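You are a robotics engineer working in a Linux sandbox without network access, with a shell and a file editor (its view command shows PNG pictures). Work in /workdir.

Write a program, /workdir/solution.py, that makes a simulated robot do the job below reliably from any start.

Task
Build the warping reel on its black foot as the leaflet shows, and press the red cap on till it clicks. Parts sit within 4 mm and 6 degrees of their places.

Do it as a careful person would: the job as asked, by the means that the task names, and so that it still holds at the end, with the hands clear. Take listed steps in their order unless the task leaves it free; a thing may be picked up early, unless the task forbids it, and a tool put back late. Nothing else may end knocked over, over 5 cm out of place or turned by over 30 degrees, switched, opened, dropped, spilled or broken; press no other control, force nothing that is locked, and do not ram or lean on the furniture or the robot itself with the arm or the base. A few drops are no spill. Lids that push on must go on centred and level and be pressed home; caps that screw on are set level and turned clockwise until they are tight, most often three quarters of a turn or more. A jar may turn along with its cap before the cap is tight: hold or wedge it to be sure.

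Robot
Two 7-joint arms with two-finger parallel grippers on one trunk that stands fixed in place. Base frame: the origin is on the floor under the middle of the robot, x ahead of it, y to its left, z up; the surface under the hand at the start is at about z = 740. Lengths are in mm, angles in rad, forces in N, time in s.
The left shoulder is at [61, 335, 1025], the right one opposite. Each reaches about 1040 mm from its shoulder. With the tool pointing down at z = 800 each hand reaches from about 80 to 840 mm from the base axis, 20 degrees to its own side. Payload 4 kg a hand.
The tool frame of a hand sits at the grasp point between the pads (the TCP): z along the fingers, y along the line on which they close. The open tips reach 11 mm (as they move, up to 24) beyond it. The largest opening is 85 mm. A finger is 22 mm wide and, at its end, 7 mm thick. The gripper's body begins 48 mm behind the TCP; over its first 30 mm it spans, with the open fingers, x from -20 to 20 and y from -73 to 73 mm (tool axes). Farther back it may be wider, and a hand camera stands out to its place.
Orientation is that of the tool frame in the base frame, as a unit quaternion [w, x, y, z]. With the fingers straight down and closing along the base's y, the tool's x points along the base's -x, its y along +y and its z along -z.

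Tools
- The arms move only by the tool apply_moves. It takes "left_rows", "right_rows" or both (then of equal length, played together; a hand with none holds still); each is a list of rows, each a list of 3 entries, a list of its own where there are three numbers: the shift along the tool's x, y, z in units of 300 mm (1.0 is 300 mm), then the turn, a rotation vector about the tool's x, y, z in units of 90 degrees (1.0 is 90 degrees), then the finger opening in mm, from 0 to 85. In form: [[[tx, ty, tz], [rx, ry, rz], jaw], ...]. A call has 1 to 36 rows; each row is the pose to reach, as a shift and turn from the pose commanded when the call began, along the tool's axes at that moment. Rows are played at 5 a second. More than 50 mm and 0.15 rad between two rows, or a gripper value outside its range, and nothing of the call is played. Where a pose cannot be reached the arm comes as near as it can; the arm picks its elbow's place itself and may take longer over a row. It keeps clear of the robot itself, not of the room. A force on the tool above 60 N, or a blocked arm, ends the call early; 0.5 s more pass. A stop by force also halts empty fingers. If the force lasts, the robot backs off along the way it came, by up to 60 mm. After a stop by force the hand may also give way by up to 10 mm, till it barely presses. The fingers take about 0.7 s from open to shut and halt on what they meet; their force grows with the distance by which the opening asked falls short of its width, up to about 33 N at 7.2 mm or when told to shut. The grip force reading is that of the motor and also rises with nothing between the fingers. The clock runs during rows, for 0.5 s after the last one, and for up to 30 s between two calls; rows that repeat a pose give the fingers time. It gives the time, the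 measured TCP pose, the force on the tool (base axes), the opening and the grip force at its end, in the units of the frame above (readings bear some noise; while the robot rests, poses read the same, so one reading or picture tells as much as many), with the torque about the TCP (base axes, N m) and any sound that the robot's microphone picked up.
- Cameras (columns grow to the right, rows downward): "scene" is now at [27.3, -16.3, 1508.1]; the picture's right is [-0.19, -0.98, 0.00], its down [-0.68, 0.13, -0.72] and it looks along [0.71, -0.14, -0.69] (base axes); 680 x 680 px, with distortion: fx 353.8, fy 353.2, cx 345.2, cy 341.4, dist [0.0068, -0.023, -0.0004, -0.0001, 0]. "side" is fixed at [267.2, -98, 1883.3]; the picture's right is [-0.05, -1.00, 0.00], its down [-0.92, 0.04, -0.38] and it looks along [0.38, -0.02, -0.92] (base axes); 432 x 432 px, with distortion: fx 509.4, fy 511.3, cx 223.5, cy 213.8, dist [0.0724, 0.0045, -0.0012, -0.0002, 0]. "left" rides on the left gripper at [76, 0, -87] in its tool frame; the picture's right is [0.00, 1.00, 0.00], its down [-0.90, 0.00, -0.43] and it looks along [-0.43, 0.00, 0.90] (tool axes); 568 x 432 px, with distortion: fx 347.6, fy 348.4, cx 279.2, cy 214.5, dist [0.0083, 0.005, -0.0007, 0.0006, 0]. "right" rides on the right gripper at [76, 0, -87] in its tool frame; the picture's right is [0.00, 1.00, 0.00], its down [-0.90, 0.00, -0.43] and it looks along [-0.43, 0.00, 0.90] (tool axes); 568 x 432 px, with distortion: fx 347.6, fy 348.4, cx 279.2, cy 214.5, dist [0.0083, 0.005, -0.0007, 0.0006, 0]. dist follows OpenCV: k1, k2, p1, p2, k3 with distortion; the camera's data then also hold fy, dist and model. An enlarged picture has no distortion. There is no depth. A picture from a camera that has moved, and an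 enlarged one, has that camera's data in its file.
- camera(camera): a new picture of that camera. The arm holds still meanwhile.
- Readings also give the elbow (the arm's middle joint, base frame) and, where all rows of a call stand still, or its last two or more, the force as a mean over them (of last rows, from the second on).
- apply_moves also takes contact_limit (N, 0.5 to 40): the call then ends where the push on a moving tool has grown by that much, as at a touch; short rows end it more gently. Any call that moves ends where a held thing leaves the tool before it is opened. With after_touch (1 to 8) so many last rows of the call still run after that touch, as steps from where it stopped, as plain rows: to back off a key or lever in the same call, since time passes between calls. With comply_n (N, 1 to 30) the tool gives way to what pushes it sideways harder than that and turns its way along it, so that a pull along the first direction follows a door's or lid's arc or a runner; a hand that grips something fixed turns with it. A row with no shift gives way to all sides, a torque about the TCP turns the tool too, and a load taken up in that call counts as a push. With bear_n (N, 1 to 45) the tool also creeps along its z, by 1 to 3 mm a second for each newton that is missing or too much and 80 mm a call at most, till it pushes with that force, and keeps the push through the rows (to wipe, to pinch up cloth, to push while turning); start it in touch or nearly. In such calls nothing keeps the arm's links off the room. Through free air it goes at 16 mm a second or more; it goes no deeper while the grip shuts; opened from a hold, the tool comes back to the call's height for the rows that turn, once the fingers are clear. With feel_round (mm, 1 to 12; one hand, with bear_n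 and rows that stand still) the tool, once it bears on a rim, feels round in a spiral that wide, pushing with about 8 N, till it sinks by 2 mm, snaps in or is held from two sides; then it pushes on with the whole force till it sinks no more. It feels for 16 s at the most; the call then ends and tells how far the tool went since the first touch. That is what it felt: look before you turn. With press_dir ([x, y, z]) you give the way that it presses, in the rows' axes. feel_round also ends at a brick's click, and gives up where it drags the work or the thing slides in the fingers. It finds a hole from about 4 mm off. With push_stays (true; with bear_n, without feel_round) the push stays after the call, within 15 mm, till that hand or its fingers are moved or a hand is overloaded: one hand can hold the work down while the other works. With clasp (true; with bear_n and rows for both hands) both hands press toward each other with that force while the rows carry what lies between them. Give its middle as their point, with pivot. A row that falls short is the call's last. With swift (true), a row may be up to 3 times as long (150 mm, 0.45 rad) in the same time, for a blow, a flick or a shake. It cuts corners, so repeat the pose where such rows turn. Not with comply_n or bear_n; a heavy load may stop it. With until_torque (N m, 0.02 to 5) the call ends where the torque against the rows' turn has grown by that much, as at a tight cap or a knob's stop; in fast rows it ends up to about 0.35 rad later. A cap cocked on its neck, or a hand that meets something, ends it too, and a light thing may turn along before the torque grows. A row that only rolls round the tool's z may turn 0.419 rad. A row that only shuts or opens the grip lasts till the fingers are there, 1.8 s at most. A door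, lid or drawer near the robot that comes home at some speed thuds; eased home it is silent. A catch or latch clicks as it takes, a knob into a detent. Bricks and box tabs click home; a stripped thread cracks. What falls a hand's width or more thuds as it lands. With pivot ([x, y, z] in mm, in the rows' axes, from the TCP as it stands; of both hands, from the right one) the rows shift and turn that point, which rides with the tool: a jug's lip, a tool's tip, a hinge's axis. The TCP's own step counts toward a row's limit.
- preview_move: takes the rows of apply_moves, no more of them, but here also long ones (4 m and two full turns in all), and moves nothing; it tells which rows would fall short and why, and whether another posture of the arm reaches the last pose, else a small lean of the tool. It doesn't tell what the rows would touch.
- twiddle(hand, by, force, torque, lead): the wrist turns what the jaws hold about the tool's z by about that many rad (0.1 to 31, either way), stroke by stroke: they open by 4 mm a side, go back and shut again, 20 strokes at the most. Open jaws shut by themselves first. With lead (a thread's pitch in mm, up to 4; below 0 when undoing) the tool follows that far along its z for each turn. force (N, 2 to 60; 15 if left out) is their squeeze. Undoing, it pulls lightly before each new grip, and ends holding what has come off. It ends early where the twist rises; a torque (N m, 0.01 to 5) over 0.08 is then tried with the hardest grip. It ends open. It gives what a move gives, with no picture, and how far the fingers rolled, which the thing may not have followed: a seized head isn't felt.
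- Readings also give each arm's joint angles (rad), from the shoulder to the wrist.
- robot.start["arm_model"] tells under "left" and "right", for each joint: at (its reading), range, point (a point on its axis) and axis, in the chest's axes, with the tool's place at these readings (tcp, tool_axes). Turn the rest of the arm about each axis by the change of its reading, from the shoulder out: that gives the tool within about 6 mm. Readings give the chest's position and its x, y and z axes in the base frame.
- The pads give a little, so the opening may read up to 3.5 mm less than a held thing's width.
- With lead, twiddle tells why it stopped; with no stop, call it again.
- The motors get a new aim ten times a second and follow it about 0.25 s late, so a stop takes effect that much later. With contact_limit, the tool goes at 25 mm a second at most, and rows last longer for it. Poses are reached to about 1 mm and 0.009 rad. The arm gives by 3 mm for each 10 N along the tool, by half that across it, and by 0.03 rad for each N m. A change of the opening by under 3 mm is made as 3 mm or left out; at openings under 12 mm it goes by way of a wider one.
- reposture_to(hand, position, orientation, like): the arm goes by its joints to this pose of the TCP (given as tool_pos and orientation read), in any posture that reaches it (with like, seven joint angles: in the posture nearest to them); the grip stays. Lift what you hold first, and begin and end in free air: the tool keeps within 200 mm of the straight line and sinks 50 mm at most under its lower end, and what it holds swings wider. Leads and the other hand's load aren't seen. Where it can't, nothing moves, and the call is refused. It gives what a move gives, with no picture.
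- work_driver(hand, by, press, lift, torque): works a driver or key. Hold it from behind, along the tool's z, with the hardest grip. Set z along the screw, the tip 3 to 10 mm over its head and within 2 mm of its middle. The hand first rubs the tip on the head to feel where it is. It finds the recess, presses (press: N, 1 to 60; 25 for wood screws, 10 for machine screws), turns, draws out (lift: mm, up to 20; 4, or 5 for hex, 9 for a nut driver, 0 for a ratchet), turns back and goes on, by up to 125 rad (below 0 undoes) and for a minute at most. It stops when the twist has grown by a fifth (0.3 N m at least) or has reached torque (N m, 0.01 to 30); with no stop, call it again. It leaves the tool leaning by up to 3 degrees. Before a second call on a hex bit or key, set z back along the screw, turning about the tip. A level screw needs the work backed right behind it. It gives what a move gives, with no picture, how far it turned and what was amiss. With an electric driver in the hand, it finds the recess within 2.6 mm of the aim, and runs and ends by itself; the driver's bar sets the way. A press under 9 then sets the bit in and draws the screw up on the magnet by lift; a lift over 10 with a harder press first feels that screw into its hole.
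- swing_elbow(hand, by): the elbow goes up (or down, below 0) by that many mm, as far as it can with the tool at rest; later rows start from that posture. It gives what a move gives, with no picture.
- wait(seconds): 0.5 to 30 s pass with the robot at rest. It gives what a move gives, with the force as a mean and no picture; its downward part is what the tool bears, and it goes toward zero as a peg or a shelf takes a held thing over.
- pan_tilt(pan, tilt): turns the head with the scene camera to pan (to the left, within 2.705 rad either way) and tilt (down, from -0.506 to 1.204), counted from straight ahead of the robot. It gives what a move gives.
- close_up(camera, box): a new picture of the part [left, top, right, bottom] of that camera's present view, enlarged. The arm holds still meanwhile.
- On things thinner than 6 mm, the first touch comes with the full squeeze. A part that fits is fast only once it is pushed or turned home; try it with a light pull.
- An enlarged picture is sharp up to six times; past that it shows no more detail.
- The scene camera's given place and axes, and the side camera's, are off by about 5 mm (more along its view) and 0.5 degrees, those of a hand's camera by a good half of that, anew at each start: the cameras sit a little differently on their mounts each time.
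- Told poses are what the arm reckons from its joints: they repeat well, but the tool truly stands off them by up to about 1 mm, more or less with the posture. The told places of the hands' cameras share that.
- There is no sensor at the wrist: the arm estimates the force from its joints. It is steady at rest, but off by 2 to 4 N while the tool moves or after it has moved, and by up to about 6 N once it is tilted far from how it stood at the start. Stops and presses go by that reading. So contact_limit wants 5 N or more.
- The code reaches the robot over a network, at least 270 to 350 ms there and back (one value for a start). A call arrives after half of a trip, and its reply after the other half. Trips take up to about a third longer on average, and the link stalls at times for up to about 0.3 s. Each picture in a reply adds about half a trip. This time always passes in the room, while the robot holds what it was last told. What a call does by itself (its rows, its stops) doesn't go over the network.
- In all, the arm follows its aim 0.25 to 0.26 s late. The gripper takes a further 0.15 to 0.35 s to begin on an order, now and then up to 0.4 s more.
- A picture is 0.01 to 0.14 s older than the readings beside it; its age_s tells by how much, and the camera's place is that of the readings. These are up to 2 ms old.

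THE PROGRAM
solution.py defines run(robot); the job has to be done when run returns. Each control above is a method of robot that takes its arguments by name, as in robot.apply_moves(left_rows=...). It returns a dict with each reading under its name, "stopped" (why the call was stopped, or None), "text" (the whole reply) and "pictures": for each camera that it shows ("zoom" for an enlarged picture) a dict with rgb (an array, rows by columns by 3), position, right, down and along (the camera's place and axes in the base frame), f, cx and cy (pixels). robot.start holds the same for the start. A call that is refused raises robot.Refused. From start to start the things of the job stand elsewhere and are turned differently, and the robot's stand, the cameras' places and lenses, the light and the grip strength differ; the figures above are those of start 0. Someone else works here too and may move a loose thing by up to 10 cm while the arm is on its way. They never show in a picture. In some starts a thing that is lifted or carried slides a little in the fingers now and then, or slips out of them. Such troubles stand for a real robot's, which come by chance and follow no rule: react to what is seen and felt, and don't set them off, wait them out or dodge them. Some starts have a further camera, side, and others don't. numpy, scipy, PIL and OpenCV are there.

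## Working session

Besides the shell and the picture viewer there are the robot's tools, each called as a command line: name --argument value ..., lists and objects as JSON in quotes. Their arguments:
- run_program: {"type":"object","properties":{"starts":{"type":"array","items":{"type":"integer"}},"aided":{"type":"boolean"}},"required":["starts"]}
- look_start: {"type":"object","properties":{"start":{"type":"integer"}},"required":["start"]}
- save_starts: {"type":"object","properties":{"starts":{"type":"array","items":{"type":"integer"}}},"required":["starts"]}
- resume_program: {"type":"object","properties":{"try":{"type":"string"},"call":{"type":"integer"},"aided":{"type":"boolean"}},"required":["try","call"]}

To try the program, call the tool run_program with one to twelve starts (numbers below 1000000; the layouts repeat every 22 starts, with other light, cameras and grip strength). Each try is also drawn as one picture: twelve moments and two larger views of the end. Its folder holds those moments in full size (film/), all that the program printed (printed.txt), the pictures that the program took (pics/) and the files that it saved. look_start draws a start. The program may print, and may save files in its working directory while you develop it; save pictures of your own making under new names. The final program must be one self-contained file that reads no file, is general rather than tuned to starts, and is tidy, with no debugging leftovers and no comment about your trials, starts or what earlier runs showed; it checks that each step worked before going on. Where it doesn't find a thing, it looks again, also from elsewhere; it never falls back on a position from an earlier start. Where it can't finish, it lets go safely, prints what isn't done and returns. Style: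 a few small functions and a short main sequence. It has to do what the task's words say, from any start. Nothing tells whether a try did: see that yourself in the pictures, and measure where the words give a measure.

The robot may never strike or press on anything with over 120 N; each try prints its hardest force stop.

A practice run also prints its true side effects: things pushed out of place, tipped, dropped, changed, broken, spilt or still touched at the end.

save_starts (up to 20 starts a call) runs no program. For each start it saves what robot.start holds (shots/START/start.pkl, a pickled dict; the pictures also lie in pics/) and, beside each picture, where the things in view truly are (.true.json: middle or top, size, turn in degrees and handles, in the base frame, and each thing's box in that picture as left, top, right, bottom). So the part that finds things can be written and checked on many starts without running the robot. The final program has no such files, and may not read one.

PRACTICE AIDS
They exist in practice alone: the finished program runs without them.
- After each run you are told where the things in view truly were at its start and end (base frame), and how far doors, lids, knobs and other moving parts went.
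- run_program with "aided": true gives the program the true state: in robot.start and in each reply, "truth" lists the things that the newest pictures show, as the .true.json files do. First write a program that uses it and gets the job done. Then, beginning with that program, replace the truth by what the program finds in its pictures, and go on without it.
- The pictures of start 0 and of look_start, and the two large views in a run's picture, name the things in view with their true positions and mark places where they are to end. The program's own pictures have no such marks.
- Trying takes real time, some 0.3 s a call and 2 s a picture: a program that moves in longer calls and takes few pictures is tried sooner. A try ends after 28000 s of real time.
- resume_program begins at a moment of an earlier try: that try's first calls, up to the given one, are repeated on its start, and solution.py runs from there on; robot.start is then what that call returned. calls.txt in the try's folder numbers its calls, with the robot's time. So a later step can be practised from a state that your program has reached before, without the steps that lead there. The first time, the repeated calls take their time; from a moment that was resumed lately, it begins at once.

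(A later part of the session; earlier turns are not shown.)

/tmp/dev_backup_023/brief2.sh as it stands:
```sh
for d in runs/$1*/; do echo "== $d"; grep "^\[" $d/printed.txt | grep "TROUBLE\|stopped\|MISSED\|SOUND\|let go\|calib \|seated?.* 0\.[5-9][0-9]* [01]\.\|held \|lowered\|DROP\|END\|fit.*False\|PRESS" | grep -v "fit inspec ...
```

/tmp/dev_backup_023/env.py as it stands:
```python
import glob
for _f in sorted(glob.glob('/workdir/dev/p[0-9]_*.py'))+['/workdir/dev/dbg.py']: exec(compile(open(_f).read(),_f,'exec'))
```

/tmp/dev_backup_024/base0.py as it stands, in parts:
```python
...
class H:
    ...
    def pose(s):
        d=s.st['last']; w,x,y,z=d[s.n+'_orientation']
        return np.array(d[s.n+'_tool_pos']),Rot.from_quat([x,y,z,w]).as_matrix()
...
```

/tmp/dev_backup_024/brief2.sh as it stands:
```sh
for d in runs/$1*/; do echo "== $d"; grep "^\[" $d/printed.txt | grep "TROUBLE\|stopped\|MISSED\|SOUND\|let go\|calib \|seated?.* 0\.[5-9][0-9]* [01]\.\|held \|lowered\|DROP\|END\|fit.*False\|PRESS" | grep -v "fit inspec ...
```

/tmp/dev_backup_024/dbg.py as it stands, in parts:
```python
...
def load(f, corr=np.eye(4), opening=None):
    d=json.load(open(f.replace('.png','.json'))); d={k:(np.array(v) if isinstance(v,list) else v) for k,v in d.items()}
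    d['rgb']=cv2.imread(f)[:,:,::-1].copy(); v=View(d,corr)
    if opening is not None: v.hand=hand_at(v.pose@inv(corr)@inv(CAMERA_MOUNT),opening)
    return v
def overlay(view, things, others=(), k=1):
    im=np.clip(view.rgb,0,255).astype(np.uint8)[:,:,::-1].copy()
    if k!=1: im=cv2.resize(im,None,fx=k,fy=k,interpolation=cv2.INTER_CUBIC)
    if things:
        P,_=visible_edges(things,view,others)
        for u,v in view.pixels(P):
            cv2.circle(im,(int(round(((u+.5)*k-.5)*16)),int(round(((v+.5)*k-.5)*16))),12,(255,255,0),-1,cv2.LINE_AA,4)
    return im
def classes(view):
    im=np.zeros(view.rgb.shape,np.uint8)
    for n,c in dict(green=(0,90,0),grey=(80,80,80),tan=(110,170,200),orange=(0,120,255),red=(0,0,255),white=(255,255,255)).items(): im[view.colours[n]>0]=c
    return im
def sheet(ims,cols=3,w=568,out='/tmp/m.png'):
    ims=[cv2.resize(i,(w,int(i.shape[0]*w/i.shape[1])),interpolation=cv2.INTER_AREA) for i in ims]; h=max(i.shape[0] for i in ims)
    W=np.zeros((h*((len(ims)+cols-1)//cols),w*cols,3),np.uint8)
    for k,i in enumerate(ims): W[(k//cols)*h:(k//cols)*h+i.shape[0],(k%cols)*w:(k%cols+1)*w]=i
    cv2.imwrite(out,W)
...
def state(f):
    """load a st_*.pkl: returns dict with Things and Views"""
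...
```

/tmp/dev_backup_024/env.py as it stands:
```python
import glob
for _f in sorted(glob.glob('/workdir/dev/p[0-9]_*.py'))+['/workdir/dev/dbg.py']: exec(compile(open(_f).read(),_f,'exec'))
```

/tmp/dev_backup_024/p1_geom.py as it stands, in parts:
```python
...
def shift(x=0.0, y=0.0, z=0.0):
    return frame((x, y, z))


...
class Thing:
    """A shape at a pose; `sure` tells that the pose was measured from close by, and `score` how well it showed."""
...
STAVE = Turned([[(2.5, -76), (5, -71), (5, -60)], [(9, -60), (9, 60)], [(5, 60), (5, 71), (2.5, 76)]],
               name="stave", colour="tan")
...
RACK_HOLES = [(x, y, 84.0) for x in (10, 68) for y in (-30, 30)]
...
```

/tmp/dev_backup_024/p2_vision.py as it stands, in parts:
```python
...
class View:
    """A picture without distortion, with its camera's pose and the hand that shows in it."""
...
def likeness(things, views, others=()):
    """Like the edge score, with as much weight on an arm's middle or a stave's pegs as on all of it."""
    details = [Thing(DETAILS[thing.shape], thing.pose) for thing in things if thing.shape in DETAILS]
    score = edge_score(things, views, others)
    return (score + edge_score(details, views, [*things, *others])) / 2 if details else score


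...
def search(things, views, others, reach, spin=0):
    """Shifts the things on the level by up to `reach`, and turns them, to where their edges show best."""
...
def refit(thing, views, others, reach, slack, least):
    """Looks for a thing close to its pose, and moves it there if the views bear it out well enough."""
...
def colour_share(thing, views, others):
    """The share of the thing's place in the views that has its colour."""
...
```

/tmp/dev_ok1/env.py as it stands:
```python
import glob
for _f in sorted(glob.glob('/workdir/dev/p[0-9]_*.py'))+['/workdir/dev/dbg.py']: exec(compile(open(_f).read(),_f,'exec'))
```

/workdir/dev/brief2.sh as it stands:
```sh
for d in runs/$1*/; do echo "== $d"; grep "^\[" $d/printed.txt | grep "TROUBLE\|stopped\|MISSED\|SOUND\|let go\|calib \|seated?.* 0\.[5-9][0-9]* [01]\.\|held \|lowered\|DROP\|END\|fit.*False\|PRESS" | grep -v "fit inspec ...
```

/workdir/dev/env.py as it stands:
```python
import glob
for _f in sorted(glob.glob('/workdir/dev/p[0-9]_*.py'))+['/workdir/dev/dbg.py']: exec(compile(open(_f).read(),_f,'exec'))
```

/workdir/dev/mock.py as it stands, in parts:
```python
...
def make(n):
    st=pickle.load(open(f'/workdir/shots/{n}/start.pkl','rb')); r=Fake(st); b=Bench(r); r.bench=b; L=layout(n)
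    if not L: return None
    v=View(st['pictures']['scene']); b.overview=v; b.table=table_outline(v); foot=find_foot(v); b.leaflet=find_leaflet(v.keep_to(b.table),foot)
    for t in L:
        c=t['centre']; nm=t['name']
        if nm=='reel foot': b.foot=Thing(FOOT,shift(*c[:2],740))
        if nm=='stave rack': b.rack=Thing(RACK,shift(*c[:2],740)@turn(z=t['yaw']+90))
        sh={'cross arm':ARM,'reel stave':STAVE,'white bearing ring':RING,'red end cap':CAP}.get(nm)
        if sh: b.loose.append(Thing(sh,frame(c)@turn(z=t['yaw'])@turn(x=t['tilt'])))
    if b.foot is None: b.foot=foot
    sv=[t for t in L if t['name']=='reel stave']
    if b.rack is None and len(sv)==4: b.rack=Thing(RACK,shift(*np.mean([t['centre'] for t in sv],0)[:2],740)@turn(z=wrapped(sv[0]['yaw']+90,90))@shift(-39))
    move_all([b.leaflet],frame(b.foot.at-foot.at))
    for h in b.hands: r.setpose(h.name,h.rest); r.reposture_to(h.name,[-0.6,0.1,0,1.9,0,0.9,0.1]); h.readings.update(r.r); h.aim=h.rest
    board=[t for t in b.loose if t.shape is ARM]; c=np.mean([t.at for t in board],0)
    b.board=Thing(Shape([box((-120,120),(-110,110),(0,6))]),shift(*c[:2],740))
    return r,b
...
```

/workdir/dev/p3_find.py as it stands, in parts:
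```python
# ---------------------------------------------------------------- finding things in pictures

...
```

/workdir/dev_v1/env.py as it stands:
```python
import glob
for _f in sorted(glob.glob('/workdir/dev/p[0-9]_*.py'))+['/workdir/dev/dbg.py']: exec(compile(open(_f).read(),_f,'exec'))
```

```bash
cd /workdir; bash dev/brief2.sh 028 | grep "==\|TROUBLE"; grep "upright? False" runs/028*/printed.txt | cut -c1-150; sed -n '/SAVED 3 built/,$p' runs/028_start26/printed.txt | grep -v "CPU" | head -110 | cut -c1-160
```

```text
== runs/028_start22/
[610s #254] TROUBLE the cross arm doesn't go home
== runs/028_start23/
[613s #245] TROUBLE the cross arm doesn't go home
== runs/028_start25/
[569s #255] TROUBLE the cross arm slipped out of the fingers
== runs/028_start26/
[699s #244] TROUBLE there is no stave that can be taken
[952s #305] TROUBLE there is no stave that can be taken
[1213s #365] TROUBLE there is no stave that can be taken
[1545s #434] TROUBLE there is no stave that can be taken
[1848s #495] TROUBLE there is no stave that can be taken
== runs/028_start27/
[685s #287] TROUBLE the cap is not where it was
== runs/028_start41/
== runs/028_start54/
== runs/028_start58/
[366s #146] TROUBLE the stave doesn't sit right
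[316s #114] SAVED 3 built
[333s #121]    fit inspect rack [717.2, -268.2, 740.0] yaw -10.6 lean [-0.0, -0.0] True 0.77
[333s #121] scan 2 stave sure
[333s #121]       stave [789.3, -251.5, 824.1] yaw -10.6 lean [-0.0, 0.4] True 0.66
[333s #121]       stave [732.5, -240.7, 824.2] yaw -10.6 lean [-0.2, 0.4] True 0.61
[333s #121]       stave [778.1, -310.3, 824.1] yaw -10.6 lean [-0.0, 0.2] True 0.6
[333s #121]       rack [717.2, -268.2, 740.0] yaw -10.6 lean [-0.0, -0.0] False 0.75
[333s #121] TAKE stave [732.5, -240.7, 824.2] yaw -10.6 lean [-0.2, 0.4] at [729.5, -240.6, 873.5] head 3 tilt 28
[350s #123]    fit take stave [732.4, -239.8, 824.0] yaw -10.6 lean [-0.0, 0.1] True 0.69
[368s #133] took right 17.5 at [728.8, -239.5, 918.7] head 3 tilt 28 [0.213, 0.668, 0.099, 1.447, -0.031, 0.541, -0.068]
[373s #136] held stave [685.6, -82.4, 883.2] yaw 0.1 lean [-0.1, 0.6] moved [-0.3  1.9  0.5] [-0.4 -0.1  0. ] 0.7
[373s #136]    fit follow_foot foot [667.6, 33.7, 740.0] yaw 0.0 lean [-0.0, 0.0] True 0.72
[373s #136]    fit measure_seat x [706.1, -74.3, 781.7] yaw -70.4 lean [-0.0, 0.0] True 0.77
[373s #136] seat [706.1 -74.3 852. ] at [682.6, -84.9, 932.0] head 14 tilt 28 [0.473, 0.644, 0.105, 1.447, 0.026, 0.572, -0.176]
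[383s #142] over: off [ 0.3  0.1 25.3]
[387s #143] lowered: True off [-0.2  0.1 -1.2] [0.7, 0.8, -0.3]
[390s #146]    seated? stave [705.3, -74.2, 851.5] yaw 0.0 lean [0.2, -0.1] 0.75 1.0
[392s #147] SAVED 4 built
[392s #147] TAKE stave [789.3, -251.5, 824.1] yaw -10.6 lean [-0.0, 0.4] at [786.4, -251.4, 873.4] head 5 tilt 28
[396s #149]    fit take stave [789.4, -250.3, 824.0] yaw -10.6 lean [-0.1, 0.1] True 0.67
[408s #154] took right 17.5 at [786.1, -250.2, 918.1] head 5 tilt 28 [0.15, 0.791, 0.072, 1.203, -0.054, 0.667, 0.012]
[421s #158] held stave [612.4, 128.6, 883.3] yaw 29.8 lean [-0.4, 0.4] moved [-0.3  1.5  0.5] [-0.5 -0.4 -0. ] 0.67
[421s #158]    fit follow_foot foot [666.1, 34.0, 740.0] yaw 0.0 lean [0.0, -0.0] True 0.82
[421s #158]    fit measure_seat x [628.5, 142.2, 782.7] yaw 109.2 lean [0.0, 0.0] True 0.75
[421s #158] seat [628.5 142.2 852. ] at [610.7, 125.0, 932.1] head 46 tilt 28 [0.569, 0.754, -0.182, 1.248, 0.112, 0.667, 0.054]
[431s #164] over: off [-0.1 -1.  25. ]
[435s #165] lowered: True off [ 0.7  0.6 -0.8] [1.9, 0.2, -0.8]
[438s #168]    seated? stave [628.4, 141.2, 851.7] yaw 30.0 lean [0.0, 0.0] 0.7 1.0
[440s #169] SAVED 5 built
[440s #169] TAKE stave [778.1, -310.3, 824.1] yaw -10.6 lean [-0.0, 0.2] at [775.3, -310.3, 873.4] head 4 tilt 28
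[446s #171]    fit take stave [778.7, -309.2, 823.9] yaw -10.6 lean [-0.1, 0.1] True 0.66
[457s #176] took right 17.5 at [775.7, -309.6, 918.0] head 4 tilt 28 [0.012, 0.757, -0.014, 1.271, -0.014, 0.627, 0.058]
[464s #179] held stave [756.1, 63.1, 883.3] yaw 14.9 lean [-0.3, 0.7] moved [-0.8  1.6  0.6] [-0.5 -0.3  0. ] 0.71
[464s #179]    fit measure_seat x [775.0, 72.5, 782.0] yaw 19.5 lean [-0.0, -0.0] True 0.78
[464s #179] seat [775.   72.5 852. ] at [754.6, 60.4, 931.5] head 29 tilt 28 [0.49, 0.96, -0.063, 0.808, 0.073, 0.89, -0.03]
[474s #185] over: off [ 0.2 -0.2 25.7]
[478s #186] lowered: True off [-0.2 -0.  -1.4] [1.6, -0.9, -1.7]
[481s #189]    seated? stave [774.8, 71.9, 851.3] yaw 15.0 lean [0.1, 0.3] 0.74 1.0
[484s #190] SAVED 6 built
[490s #192]    fit follow_foot foot [666.9, 33.8, 740.0] yaw -0.0 lean [0.0, 0.0] True 0.59
[490s #192] scan 1 cross arm 
[490s #192]       cross arm [690.9, 381.0, 755.0] yaw 4.7 lean [-0.0, 0.0] DOWN False 0.83
[490s #192]       cross arm [695.3, 324.8, 755.0] yaw 4.7 lean [0.0, -0.0] False 0.77
[490s #192] scan 1 bearing ring 
[490s #192] scan 1 cap 
[490s #192]       cap [597.4, -327.0, 751.0] yaw 0.0 lean [0.0, 0.0] False 0.65
[490s #192] scan 1 stave 
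[490s #192]       stave [724.6, -300.2, 824.3] yaw -10.1 lean [-0.0, -0.3] False 0.58
[490s #192]       rack [719.7, -269.1, 740.0] yaw -10.1 lean [-0.0, 0.0] False 0.85
[501s #196]    fit inspect rack [717.1, -268.2, 740.0] yaw -10.6 lean [-0.0, 0.0] True 0.79
[501s #196] scan 2 stave sure
[501s #196]       rack [717.1, -268.2, 740.0] yaw -10.6 lean [-0.0, 0.0] False 0.77
[519s #200]    fit inspect rack [716.7, -267.7, 740.0] yaw -10.6 lean [0.0, 0.0] True 0.76
[519s #200] scan 2 stave sure
[519s #200]       stave [721.0, -298.8, 823.7] yaw -10.6 lean [0.0, 0.3] False 0.63
[519s #200]       rack [716.7, -267.7, 740.0] yaw -10.6 lean [0.0, 0.0] False 0.78
[525s #204]    fit inspect rack [717.2, -267.9, 740.0] yaw -10.7 lean [0.0, 0.0] True 0.78
[525s #204] scan 2 stave sure
[525s #204]       rack [717.2, -267.9, 740.0] yaw -10.7 lean [0.0, 0.0] False 0.77
[544s #208]    fit inspect rack [716.8, -268.1, 740.0] yaw -10.5 lean [-0.0, 0.0] True 0.86
[544s #208] scan 2 stave sure
[544s #208]       rack [716.8, -268.1, 740.0] yaw -10.5 lean [-0.0, 0.0] False 0.86
[576s #214]    fit inspect rack [715.8, -271.3, 740.0] yaw -10.7 lean [-0.0, 0.0] True 0.82
[576s #214] scan 2 stave sure
[576s #214]       rack [715.8, -271.3, 740.0] yaw -10.7 lean [-0.0, 0.0] False 0.82
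[592s #218]    fit inspect rack [715.8, -271.3, 740.0] yaw -10.7 lean [-0.0, 0.0] False 0.0
[592s #218] scan 2 stave sure
[592s #218]       rack [715.8, -271.3, 740.0] yaw -10.7 lean [-0.0, 0.0] False 0.0
[607s #223]    fit inspect rack [717.5, -267.8, 740.0] yaw -10.4 lean [0.0, 0.0] True 0.79
[607s #223] scan 2 stave sure
[607s #223]       rack [717.5, -267.8, 740.0] yaw -10.4 lean [0.0, 0.0] False 0.79
[620s #227]    fit inspect rack [717.3, -268.2, 740.0] yaw -10.4 lean [-0.0, 0.0] True 0.85
[620s #227] scan 2 stave sure
[620s #227]       rack [717.3, -268.2, 740.0] yaw -10.4 lean [-0.0, 0.0] False 0.85
[640s #232]    fit inspect rack [717.3, -268.2, 740.0] yaw -10.4 lean [-0.0, 0.0] False 0.0
[640s #232] scan 2 stave sure
[640s #232]       rack [717.3, -268.2, 740.0] yaw -10.4 lean [-0.0, 0.0] False 0.0
[659s #236]    fit inspect rack [717.3, -268.2, 740.0] yaw -10.4 lean [-0.0, 0.0] False 0.0
[659s #236] scan 2 stave sure
[659s #236]       rack [717.3, -268.2, 740.0] yaw -10.4 lean [-0.0, 0.0] False 0.0
[681s #240]    fit inspect rack [717.3, -268.2, 740.0] yaw -10.4 lean [-0.0, 0.0] False 0.0
[681s #240] scan 2 stave sure
[681s #240]       rack [717.3, -268.2, 740.0] yaw -10.4 lean [-0.0, 0.0] False 0.0
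[699s #244]    fit inspect rack [717.3, -268.2, 740.0] yaw -10.4 lean [-0.0, 0.0] False 0.0
[699s #244] scan 2 stave sure
[699s #244]       rack [717.3, -268.2, 740.0] yaw -10.4 lean [-0.0, 0.0] False 0.0
[699s #244] TROUBLE there is no stave that can be taken
there is no stave that can be taken
[710s #246]    fit follow_foot foot [667.2, 33.8, 740.0] yaw -0.0 lean [0.0, 0.0] True 0.61
[710s #246] scan 1 cross arm 
[710s #246]       cross arm [690.8, 381.0, 755.0] yaw 4.6 lean [-0.0, 0.0] DOWN False 0.83
[710s #246]       cross arm [695.3, 324.9, 755.0] yaw 4.7 lean [0.0, -0.0] False 0.77
[710s #246] scan 1 bearing ring 
[710s #246] scan 1 cap 
[710s #246]       cap [597.3, -326.9, 751.0] yaw 0.0 lean [0.0, 0.0] False 0.66
[710s #246] scan 1 stave 
[710s #246]       stave [724.7, -300.2, 824.4] yaw -10.1 lean [-0.0, -0.3] False 0.59
[710s #246]       rack [719.7, -269.1, 740.0] yaw -10.1 lean [-0.0, 0.0] False 0.85
[720s #250]    fit inspect rack [717.2, -267.8, 740.0] yaw -10.6 lean [-0.0, 0.0] True 0.78
[720s #250] scan 2 stave sure
[720s #250]       rack [717.2, -267.8, 740.0] yaw -10.6 lean [-0.0, 0.0] False 0.77
[737s #252]    fit follow_foot foot [667.2, 33.8, 740.0] yaw -0.0 lean [0.0, 0.0] True 0.61
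[737s #252] scan 1 cross arm 
[737s #252]       cross arm [690.9, 381.0, 755.0] yaw 4.6 lean [-0.0, 0.0] DOWN False 0.83
[737s #252]       cross arm [695.3, 324.8, 755.0] yaw 4.7 lean [0.0, -0.0] False 0.77
[737s #252] scan 1 bearing ring 
[737s #252] scan 1 cap 
[737s #252]       cap [597.4, -327.0, 751.0] yaw 0.0 lean [0.0, 0.0] False 0.65
[737s #252] scan 1 stave 
[737s #252]       stave [724.7, -300.2, 824.4] yaw -10.1 lean [-0.0, -0.3] False 0.59
```

```bash
cd /workdir; cat > /tmp/t10.py <<'E'
exec(open('/workdir/dev/env.py').read())
import sys
ims=[]
for f in sys.argv[1:]:
    s=state(f); vs=s['views']; rack=s['rack']; print(f)
    for h in RACK_HOLES:
        t=Thing(STAVE,rack.pose@shift(*h)); ok=refit(t,vs,s['fixed'],0,(1,1,1,1,1,0),0.45)
        print('  ',h,ok,round(likeness([t],vs,s['fixed']),2),[round(likeness([t],[v],s['fixed']),2) for v in vs],'colour',round(colour_share(t,vs,s['fixed']),2),[round(colour_share(t,[v],s['fixed']),2) for v in vs])
    for v in vs: ims+=[overlay(v,[]),classes(v)]
sheet(ims,4,420)
E
python3 /tmp/t10.py runs/028_start26/st_121_scan_STAVE.pkl runs/028_start26/st_196_scan_STAVE.pkl runs/028_start26/st_200_scan_STAVE.pkl
```

```text
runs/028_start26/st_121_scan_STAVE.pkl
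   (10, -30, 84.0) True 0.6 [np.float64(0.5), np.float64(0.69)] colour 0.47 [np.float32(0.02), np.float32(0.92)]
   (10, 30, 84.0) True 0.61 [np.float64(0.64), np.float64(0.58)] colour 0.68 [np.float32(0.44), np.float32(0.92)]
   (68, -30, 84.0) True 0.6 [np.float64(0.46), np.float64(0.74)] colour 0.67 [np.float32(0.37), np.float32(0.97)]
   (68, 30, 84.0) True 0.66 [np.float64(0.65), np.float64(0.68)] colour 0.85 [np.float32(0.71), np.float32(0.99)]
runs/028_start26/st_196_scan_STAVE.pkl
   (10, -30, 84.0) True 0.56 [np.float64(0.46), np.float64(0.66)] colour 0.53 [np.float32(0.13), np.float32(0.94)]
   (10, 30, 84.0) False 0.07 [np.float64(0.05), np.float64(0.09)] colour 0.86 [np.float32(0.72), np.float32(1.0)]
   (68, -30, 84.0) False 0.09 [np.float64(0.09), np.float64(0.08)] colour 0.83 [np.float32(0.98), np.float32(0.67)]
   (68, 30, 84.0) False 0.09 [np.float64(0.1), np.float64(0.08)] colour 0.71 [np.float32(0.73), np.float32(0.69)]
runs/028_start26/st_200_scan_STAVE.pkl
   (10, -30, 84.0) True 0.63 [np.float64(0.35), np.float64(0.63)] colour 0.88 [np.float32(1.0), np.float32(0.8)]
   (10, 30, 84.0) False 0.15 [np.float64(0.19), np.float64(0.1)] colour 0.95 [np.float32(1.0), np.float32(0.89)]
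   (68, -30, 84.0) False 0.07 [np.float64(0.03), np.float64(0.07)] colour 0.9 [np.float32(0.74), np.float32(0.99)]
   (68, 30, 84.0) False 0.08 [np.float64(0.06), np.float64(0.1)] colour 0.71 [np.float32(0.53), np.float32(0.88)]
```

View /tmp/m.png

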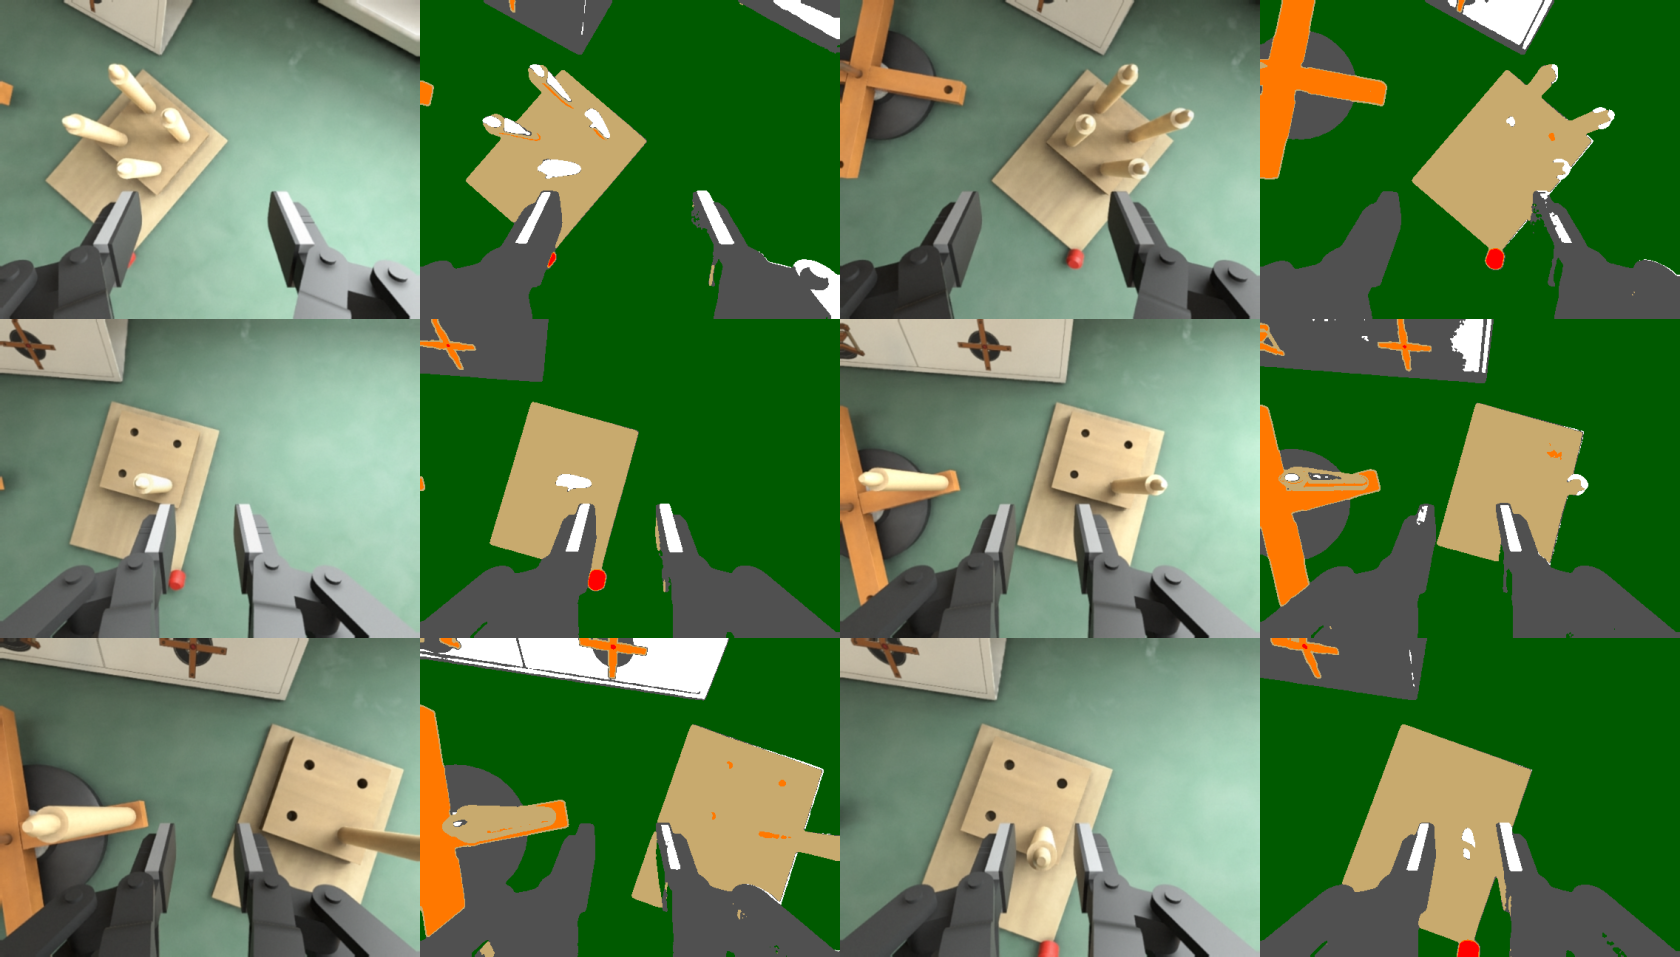

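save_starts --starts '[220,221,222,223,224,225,226,227,228,229,230,231,232,233,234,235,236,237,238,239]'

```text
shots/220: start.pkl, pics/000_scene.true.json, pics/000_right.true.json, pics/000_left.true.json, pics/000_side.true.json
shots/221: start.pkl, pics/000_scene.true.json, pics/000_right.true.json, pics/000_left.true.json, pics/000_side.true.json
shots/222: start.pkl, pics/000_scene.true.json, pics/000_right.true.json, pics/000_left.true.json, pics/000_side.true.json
shots/223: start.pkl, pics/000_scene.true.json, pics/000_right.true.json, pics/000_left.true.json, pics/000_side.true.json
shots/224: start.pkl, pics/000_scene.true.json, pics/000_right.true.json, pics/000_left.true.json, pics/000_side.true.json
shots/225: start.pkl, pics/000_scene.true.json, pics/000_right.true.json, pics/000_left.true.json, pics/000_side.true.json
shots/226: start.pkl, 
shots/227: start.pkl, pics/000_scene.true.json, pics/000_right.true.json, pics/000_left.true.json, pics/000_side.true.json
shots/228: start.pkl, pics/000_scene.true.json, pics/000_right.true.json, pics/000_left.true.json, pics/000_side.true.json
shots/229: start.pkl, pics/000_scene.true.json, pics/000_right.true.json, pics/000_left.true.json, pics/000_side.true.json
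shots/230: start.pkl, 
shots/231: start.pkl, pics/000_scene.true.json, pics/000_right.true.json, pics/000_left.true.json, pics/000_side.true.json
shots/232: start.pkl, pics/000_scene.true.json, pics/000_right.true.json, pics/000_left.true.json, pics/000_side.true.json
shots/233: start.pkl, pics/000_scene.true.json, pics/000_right.true.json, pics/000_left.true.json, pics/000_side.true.json
shots/234: start.pkl, pics/000_scene.true.json, pics/000_right.true.json, pics/000_left.true.json, pics/000_side.true.json
shots/235: start.pkl, 
shots/236: start.pkl, pics/000_scene.true.json, pics/000_right.true.json, pics/000_left.true.json, pics/000_side.true.json
shots/237: start.pkl, pics/000_scene.true.json, pics/000_right.true.json, pics/000_left.true.json, pics/000_side.true.json
shots/238: start.pkl, 
shots/239: start.pkl, pics/000_scene.true.json, pics/000_right.true.json, pics/000_left.true.json, pics/000_side.true.json
```

save_starts --starts '[242,243,244,245,246,247,248,249,250,251,252,253,254,255,256,257,258,259,260,261]'

```text
shots/242: start.pkl, pics/000_scene.true.json, pics/000_right.true.json, pics/000_left.true.json, pics/000_side.true.json
shots/243: start.pkl, pics/000_scene.true.json, pics/000_right.true.json, pics/000_left.true.json, pics/000_side.true.json
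shots/244: start.pkl, pics/000_scene.true.json, pics/000_right.true.json, pics/000_left.true.json, pics/000_side.true.json
shots/245: start.pkl, pics/000_scene.true.json, pics/000_right.true.json, pics/000_left.true.json, pics/000_side.true.json
shots/246: start.pkl, pics/000_scene.true.json, pics/000_right.true.json, pics/000_left.true.json, pics/000_side.true.json
shots/247: start.pkl, pics/000_scene.true.json, pics/000_right.true.json, pics/000_left.true.json, pics/000_side.true.json
shots/248: start.pkl, 
shots/249: start.pkl, pics/000_scene.true.json, pics/000_right.true.json, pics/000_left.true.json, pics/000_side.true.json
shots/250: start.pkl, pics/000_scene.true.json, pics/000_right.true.json, pics/000_left.true.json, pics/000_side.true.json
shots/251: start.pkl, pics/000_scene.true.json, pics/000_right.true.json, pics/000_left.true.json, pics/000_side.true.json
shots/252: start.pkl, 
shots/253: start.pkl, pics/000_scene.true.json, pics/000_right.true.json, pics/000_left.true.json, pics/000_side.true.json
shots/254: start.pkl, pics/000_scene.true.json, pics/000_right.true.json, pics/000_left.true.json, pics/000_side.true.json
shots/255: start.pkl, pics/000_scene.true.json, pics/000_right.true.json, pics/000_left.true.json, pics/000_side.true.json
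shots/256: start.pkl, pics/000_scene.true.json, pics/000_right.true.json, pics/000_left.true.json, pics/000_side.true.json
shots/257: start.pkl, 
shots/258: start.pkl, pics/000_scene.true.json, pics/000_right.true.json, pics/000_left.true.json, pics/000_side.true.json
shots/259: start.pkl, pics/000_scene.true.json, pics/000_right.true.json, pics/000_left.true.json, pics/000_side.true.json
shots/260: start.pkl, 
shots/261: start.pkl, pics/000_scene.true.json, pics/000_right.true.json, pics/000_left.true.json, pics/000_side.true.json
```

```bash
cd /workdir; cat > dev/margins.py <<'E'
import re,glob,sys,collections
D=collections.defaultdict(list)
for f in sorted(sum((glob.glob(f'/workdir/runs/{p}*/printed.txt') for p in sys.argv[1:]),[])):
    r=f.split('/')[-2]
    for l in open(f):
        n=re.search(r'#(\d+)',l); n=n and n.group(1)
        if m:=re.search(r'fit (take|measure_seat|follow_foot) (.*?) \[(.*?)\].* (True|False) ([\d.]+)$',l):
            k=m[1]+' '+m[2]+(' end' if m[1]=='measure_seat' and float(m[3].split(',')[2])>760 else '')
            D[k].append((float(m[5]),r,n,m[4][0]))
        elif m:=re.search(r'\] held (.*?) \[.* ([\d.]+)$',l): D['held '+m[1]].append((float(m[2]),r,n,''))
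        elif m:=re.search(r'seated\? (.*?) \[.* ([\d.]+) ([\d.]+)$',l):
            if float(m[2])>0.5: D['seated '+m[1]].append((float(m[2]),r,n,'')); D['seated colour '+m[1]].append((float(m[3]),r,n,''))
        elif m:=re.search(r'\]       (.*?) \[.* True ([\d.]+)$',l): D['scan '+m[1]].append((float(m[2]),r,n,''))
        elif m:=re.search(r'upright\? \w+ 1 \[.*?\] ([\d.]+) lean.* glint False',l): D['upright'].append((float(m[1]),r,n,''))
for k in sorted(D): print(f'{k:30s}',len(D[k]),' '.join(f'{a}{d}@{b[:3]}/{b[9:]}#{c}' for a,b,c,d in sorted(D[k])[:6]))
E
python3 dev/margins.py 023 024 028
```

```text
follow_foot foot               295 0.54T@023/12#299 0.56T@024/14#312 0.56T@028/25#259 0.57T@023/9#44 0.58T@023/11#204 0.58T@024/19#49
held bearing ring              22 0.89@028/26#43 0.93@023/11#45 0.93@024/17#44 0.93@024/18#46 0.93@028/41#45 0.94@023/12#48
held cap                       20 0.65@023/9#299 0.66@024/17#290 0.68@024/15#283 0.68@028/25#308 0.69@023/13#288 0.69@028/22#288
held cross arm                 91 0.82@023/12#240 0.84@024/17#232 0.84@024/17#86 0.84@024/32#229 0.84@028/23#238 0.84@028/25#231
held stave                     86 0.55@024/18#141 0.57@024/16#200 0.62@023/10#189 0.62@028/54#206 0.63@023/12#212 0.63@028/41#201
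measure_seat x                 133 0.54T@024/17#86 0.56T@024/19#49 0.57T@024/19#283 0.57T@024/19#313 0.57T@028/22#44 0.58T@024/19#297
measure_seat x end             86 0.68T@023/10#189 0.69T@023/11#187 0.69T@023/13#213 0.69T@024/15#130 0.69T@028/23#209 0.7T@024/17#162
scan bearing ring              22 0.86@023/10#34 0.86@024/16#33 0.86@024/32#34 0.86@028/26#33 0.86@028/54#34 0.87@024/24#33
scan cap                       23 0.6@024/32#287 0.61@024/32#273 0.64@024/32#280 0.67@024/15#273 0.72@023/12#283 0.76@024/14#316
scan cross arm                 113 0.43@023/10#277 0.43@023/10#331 0.5@023/10#385 0.5@023/10#448 0.65@023/10#440 0.69@023/10#331
scan stave                     90 0.6@028/26#121 0.6@028/58#126 0.61@024/19#131 0.61@028/25#131 0.61@028/26#121 0.62@023/12#128
seated bearing ring            34 0.63@023/8#7 0.64@023/8#32 0.66@023/13#7 0.67@023/11#28 0.67@023/11#7 0.67@023/9#28
seated colour bearing ring     34 0.0@023/10#29 0.0@023/10#7 0.0@023/11#28 0.0@023/11#7 0.0@023/12#28 0.0@023/12#7
seated colour cross arm        90 0.97@024/14#108 0.99@024/14#113 0.99@024/15#87 0.99@024/18#91 0.99@024/32#94 0.99@028/23#95
seated colour stave            89 0.33@028/58#146 0.54@028/58#227 0.59@028/58#183 0.68@024/14#238 0.7@024/24#240 0.71@024/14#168
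seated cross arm               90 0.56@023/10#426 0.57@023/10#254 0.62@024/14#108 0.62@028/25#259 0.65@024/14#113 0.73@028/25#92
seated stave                   89 0.55@028/58#149 0.61@023/10#127 0.63@024/15#213 0.65@023/8#155 0.68@023/12#221 0.68@023/8#238
take bearing ring              22 0.91T@024/32#37 0.93T@023/9#35 0.93T@024/15#35 0.93T@024/17#35 0.93T@024/24#35 0.93T@028/41#35
take cap                       21 0.09F@028/27#287 0.73T@024/18#287 0.76T@028/25#299 0.77T@024/16#275 0.77T@028/23#304 0.77T@028/54#280
take cross arm                 93 0.16F@023/10#333 0.43F@023/10#451 0.64T@023/10#388 0.82T@024/16#71 0.82T@024/32#218 0.82T@024/32#73
take stave                     86 0.62T@028/25#199 0.63T@023/8#215 0.64T@023/9#199 0.64T@024/15#194 0.64T@028/27#177 0.64T@028/41#166
upright                        44 0.65@028/58#230 0.67@028/27#245 0.69@028/27#216 0.69@028/58#254 0.7@028/22#227 0.7@028/25#220
```

```bash
cd /workdir; cat > /tmp/t11.py <<'E'
exec(open('/workdir/dev/env.py').read())
rows=[]
for n in list(range(0,20))+list(range(220,240))+list(range(242,262)):
    f=f'/workdir/shots/{n}/start.pkl'
    if not os.path.exists(f): continue
    st=pickle.load(open(f,'rb'))
    for cam in ('left','right','scene'):
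        im=st['pictures'][cam]['rgb']; rows.append((cam,n,np.median(im.mean(2)),(im.max(2)>=252).mean(),im))
for cam in ('left','right','scene'):
    r=sorted([x for x in rows if x[0]==cam],key=lambda x:x[2]); print(cam,[(x[1],int(x[2])) for x in r[:4]+r[-6:]]); print('   burnt',[(x[1],round(float(x[3]),3)) for x in sorted(r,key=lambda x:-x[3])[:6]])
r=sorted([x for x in rows if x[0]=='left'],key=lambda x:x[2]); b=sorted(r,key=lambda x:-x[3])
ims=[]
for x in r[:4]+r[-4:]+b[:4]:
    im=x[4][:,:,::-1].copy(); cv2.putText(im,str(x[1]),(5,30),0,1,(0,0,255),2); ims.append(im)
sheet(ims,4,400)
E
python3 /tmp/t11.py
```

```text
left [(227, 59), (6, 65), (252, 65), (231, 66), (258, 120), (233, 125), (14, 127), (4, 130), (244, 142), (234, 142)]
   burnt [(234, 0.075), (233, 0.069), (4, 0.066), (244, 0.042), (251, 0.038), (258, 0.034)]
right [(17, 77), (242, 85), (3, 88), (222, 89), (224, 140), (4, 141), (233, 144), (239, 145), (5, 157), (253, 161)]
   burnt [(247, 0.103), (15, 0.035), (239, 0.032), (4, 0.03), (253, 0.029), (221, 0.029)]
scene [(239, 73), (17, 80), (231, 84), (259, 86), (12, 121), (234, 121), (260, 122), (254, 124), (18, 127), (0, 128)]
   burnt [(10, 0.062), (14, 0.053), (258, 0.051), (229, 0.049), (0, 0.046), (18, 0.041)]
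```

View /tmp/m.png

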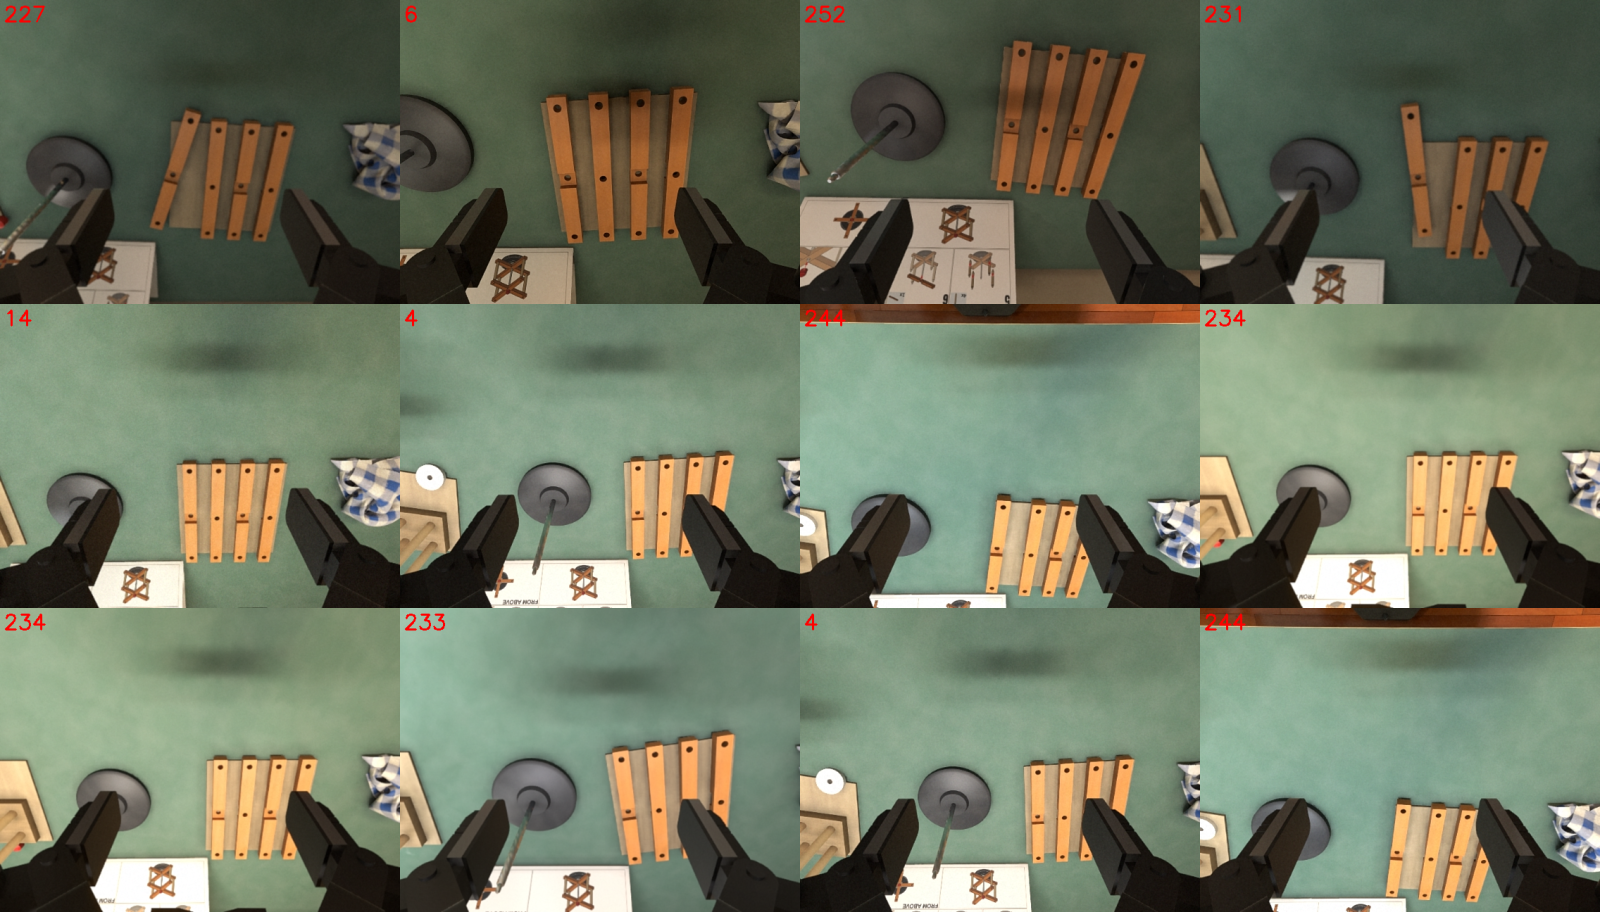

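```bash
cd /workdir; cat > /tmp/t12.py <<'E'
exec(open('/workdir/dev/env.py').read())
ims=[]
for n,cam in ((234,'left'),(244,'left'),(227,'left'),(247,'right'),(258,'scene'),(239,'scene')):
    st=pickle.load(open(f'/workdir/shots/{n}/start.pkl','rb')); v=View(st['pictures'][cam]); a,b=overlay(v,[]),classes(v)
    if cam=='scene': a,b=a[150:490,120:570],b[150:490,120:570]
    ims+=[a,b]
sheet(ims,4,420)
E
python3 /tmp/t12.py; grep -n "TROUBLE" -B14 -A6 runs/028_start22/printed.txt runs/028_start23/printed.txt | cut -d/ -f3- | cut -c12-190
```

```text
-165-[554s #231]    CPU scan 1.9
-166-[554s #231] TAKE cross arm [709.2, 270.1, 755.8] yaw 0.9 lean [-0.2, 0.7] DOWN at [656.2, 269.1, 774.2] head 1 tilt 35
-167-[558s #233]    fit take cross arm [709.7, 269.9, 755.9] yaw 0.9 lean [-0.2, 0.7] DOWN True 0.91
-168-[572s #241] took left 25.8 at [656.9, 269.3, 820.0] head 1 tilt 35 [0.347, 0.707, 0.281, 1.936, 0.613, -0.098, -0.827]
-169-[580s #244] held cross arm [688.0, -108.8, 964.7] yaw 10.5 lean [0.4, -0.3] DOWN moved [ 0.3 -0.3 -0.5] [ 0.  -0.3 -0.2] 0.89
-170-[580s #244]    fit follow_foot foot [695.1, -137.2, 740.0] yaw 0.0 lean [0.0, 0.0] True 0.71
-171-[580s #244]    fit measure_seat x [695.3, -137.4, 740.0] yaw 0.0 lean [0.0, -0.0] True 0.66
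-172-[580s #244] seat [ 695.3 -137.4  921. ] at [635.6, -118.2, 983.5] head 11 tilt 35 [1.049, 0.867, 0.436, 0.942, 0.204, 1.03, -1.079]
-173-[588s #249] over: off [-0.1 -0.  38.1]
-174-[598s #251]    PRESS {'contact_limit': 16} [ 643.2 -147.8  953.6] [ 643.2 -148.5  954.3] [-1.7, -0.6, -0.7] None
-175-[606s #252]    PRESS {'contact_limit': 16} [ 643.2 -147.8  944.3] [ 643.2 -148.6  950.1] [-3.0, 0.1, 5.5] None
-176-[606s #253]    stopped: stopped in row 6 (left hand): the force on the tool changed by as much as was asked; the commanded pose now li
-177-[608s #253]    held at [ 695.5 -138.3  931.6] [-5.1, 0.4, 0.3]
-178-[608s #253] lowered: False off [ 0.2 -0.9 10.6] [-5.1, 0.4, 0.3]
:179:[610s #254] TROUBLE the cross arm doesn't go home
-180-the cross arm doesn't go home
-181-[612s #257] held cross arm [688.8, -106.8, 963.6] yaw 11.3 lean [-0.7, -0.2] DOWN moved [-0.4  0.3  0.2] [-0.1  0.5  0.1] 0.9
-182-[612s #257]    fit follow_foot foot [694.8, -137.2, 740.0] yaw 0.0 lean [0.0, 0.0] True 0.72
-183-[612s #257]    fit measure_seat x [695.1, -137.1, 740.0] yaw 0.0 lean [0.0, -0.0] True 0.68
-184-[612s #257] seat [ 695.1 -137.1  921. ] at [637.1, -117.2, 982.8] head 11 tilt 35 [1.038, 0.878, 0.429, 0.916, 0.201, 1.058, -1.08]
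-185-[622s #263] over: off [-0.5  0.1 38.7]

-151-[564s #223]    upright? True 1 [728. -12.] 0.72 lean [-0.3  0.2] 0.72 glint False
-152-[564s #223]    upright? True 1 [510. -91.] 0.83 lean [-0.6  0.3] 0.83 glint False
-153-[564s #223] TAKE cross arm [593.4, 256.6, 755.8] yaw 5.4 lean [0.2, -1.8] at [540.7, 251.0, 774.1] head 5 tilt 35
-154-[575s #224]    travel left [0.27, 0.35, 0.3, 0.34, 0.19, 0.89] now 1.25 [0.784, 0.67, 0.632, 2.283, 0.314, -0.283, -0.792]
-155-[575s #225]    fit take cross arm [593.5, 256.0, 755.8] yaw 5.4 lean [0.3, -1.6] True 0.83
-156-[589s #234] took left 26.0 at [541.1, 250.1, 819.3] head 5 tilt 35 [0.759, 0.649, 0.604, 2.278, 0.314, -0.26, -0.77]
-157-[600s #238] held cross arm [648.4, -41.0, 965.1] yaw -69.4 lean [0.0, -0.0] moved [-0.2 -0.8 -0.5] [0.2 0.1 0.3] 0.84
-158-[600s #238]    fit follow_foot foot [620.5, -49.8, 740.0] yaw -0.0 lean [-0.0, -0.0] True 0.81
-159-[600s #238]    fit measure_seat x [620.6, -49.8, 740.0] yaw -0.0 lean [-0.0, 0.0] True 0.65
-160-[600s #238] seat [620.6 -49.8 921. ] at [630.3, 9.3, 984.2] head -70 tilt 35 [-0.192, 0.822, -0.967, 1.351, 0.328, 0.773, 0.607]
-161-[608s #243] over: off [-0.   0.3 38. ]
-162-[608s #244]    stopped: stopped in row 13 (left hand): the force on the tool changed by as much as was asked; the commanded pose now l
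-163-[611s #244]    held at [620.5 -49.8 939.8] [-1.8, -2.5, -2.5]
-164-[611s #244] lowered: False off [-0.1 -0.1 18.8] [-1.8, -2.5, -2.5]
:165:[613s #245] TROUBLE the cross arm doesn't go home
-166-the cross arm doesn't go home
-167-[615s #248] held cross arm [648.7, -39.8, 963.6] yaw -69.8 lean [-0.3, 0.9] moved [ 0.1 -0.5 -0.8] [-0.8 -0.3 -0.4] 0.85
-168-[615s #248]    fit follow_foot foot [620.6, -49.4, 740.0] yaw -0.0 lean [-0.0, -0.0] True 0.81
-169-[615s #248]    fit measure_seat x [620.7, -49.4, 740.0] yaw -0.0 lean [0.0, -0.0] True 0.67
-170-[615s #248] seat [620.7 -49.4 921. ] at [630.5, 11.0, 983.4] head -70 tilt 35 [-0.195, 0.82, -0.962, 1.354, 0.318, 0.768, 0.618]
-171-[624s #254] over: off [ 0.2 -0.4 37.7]
```

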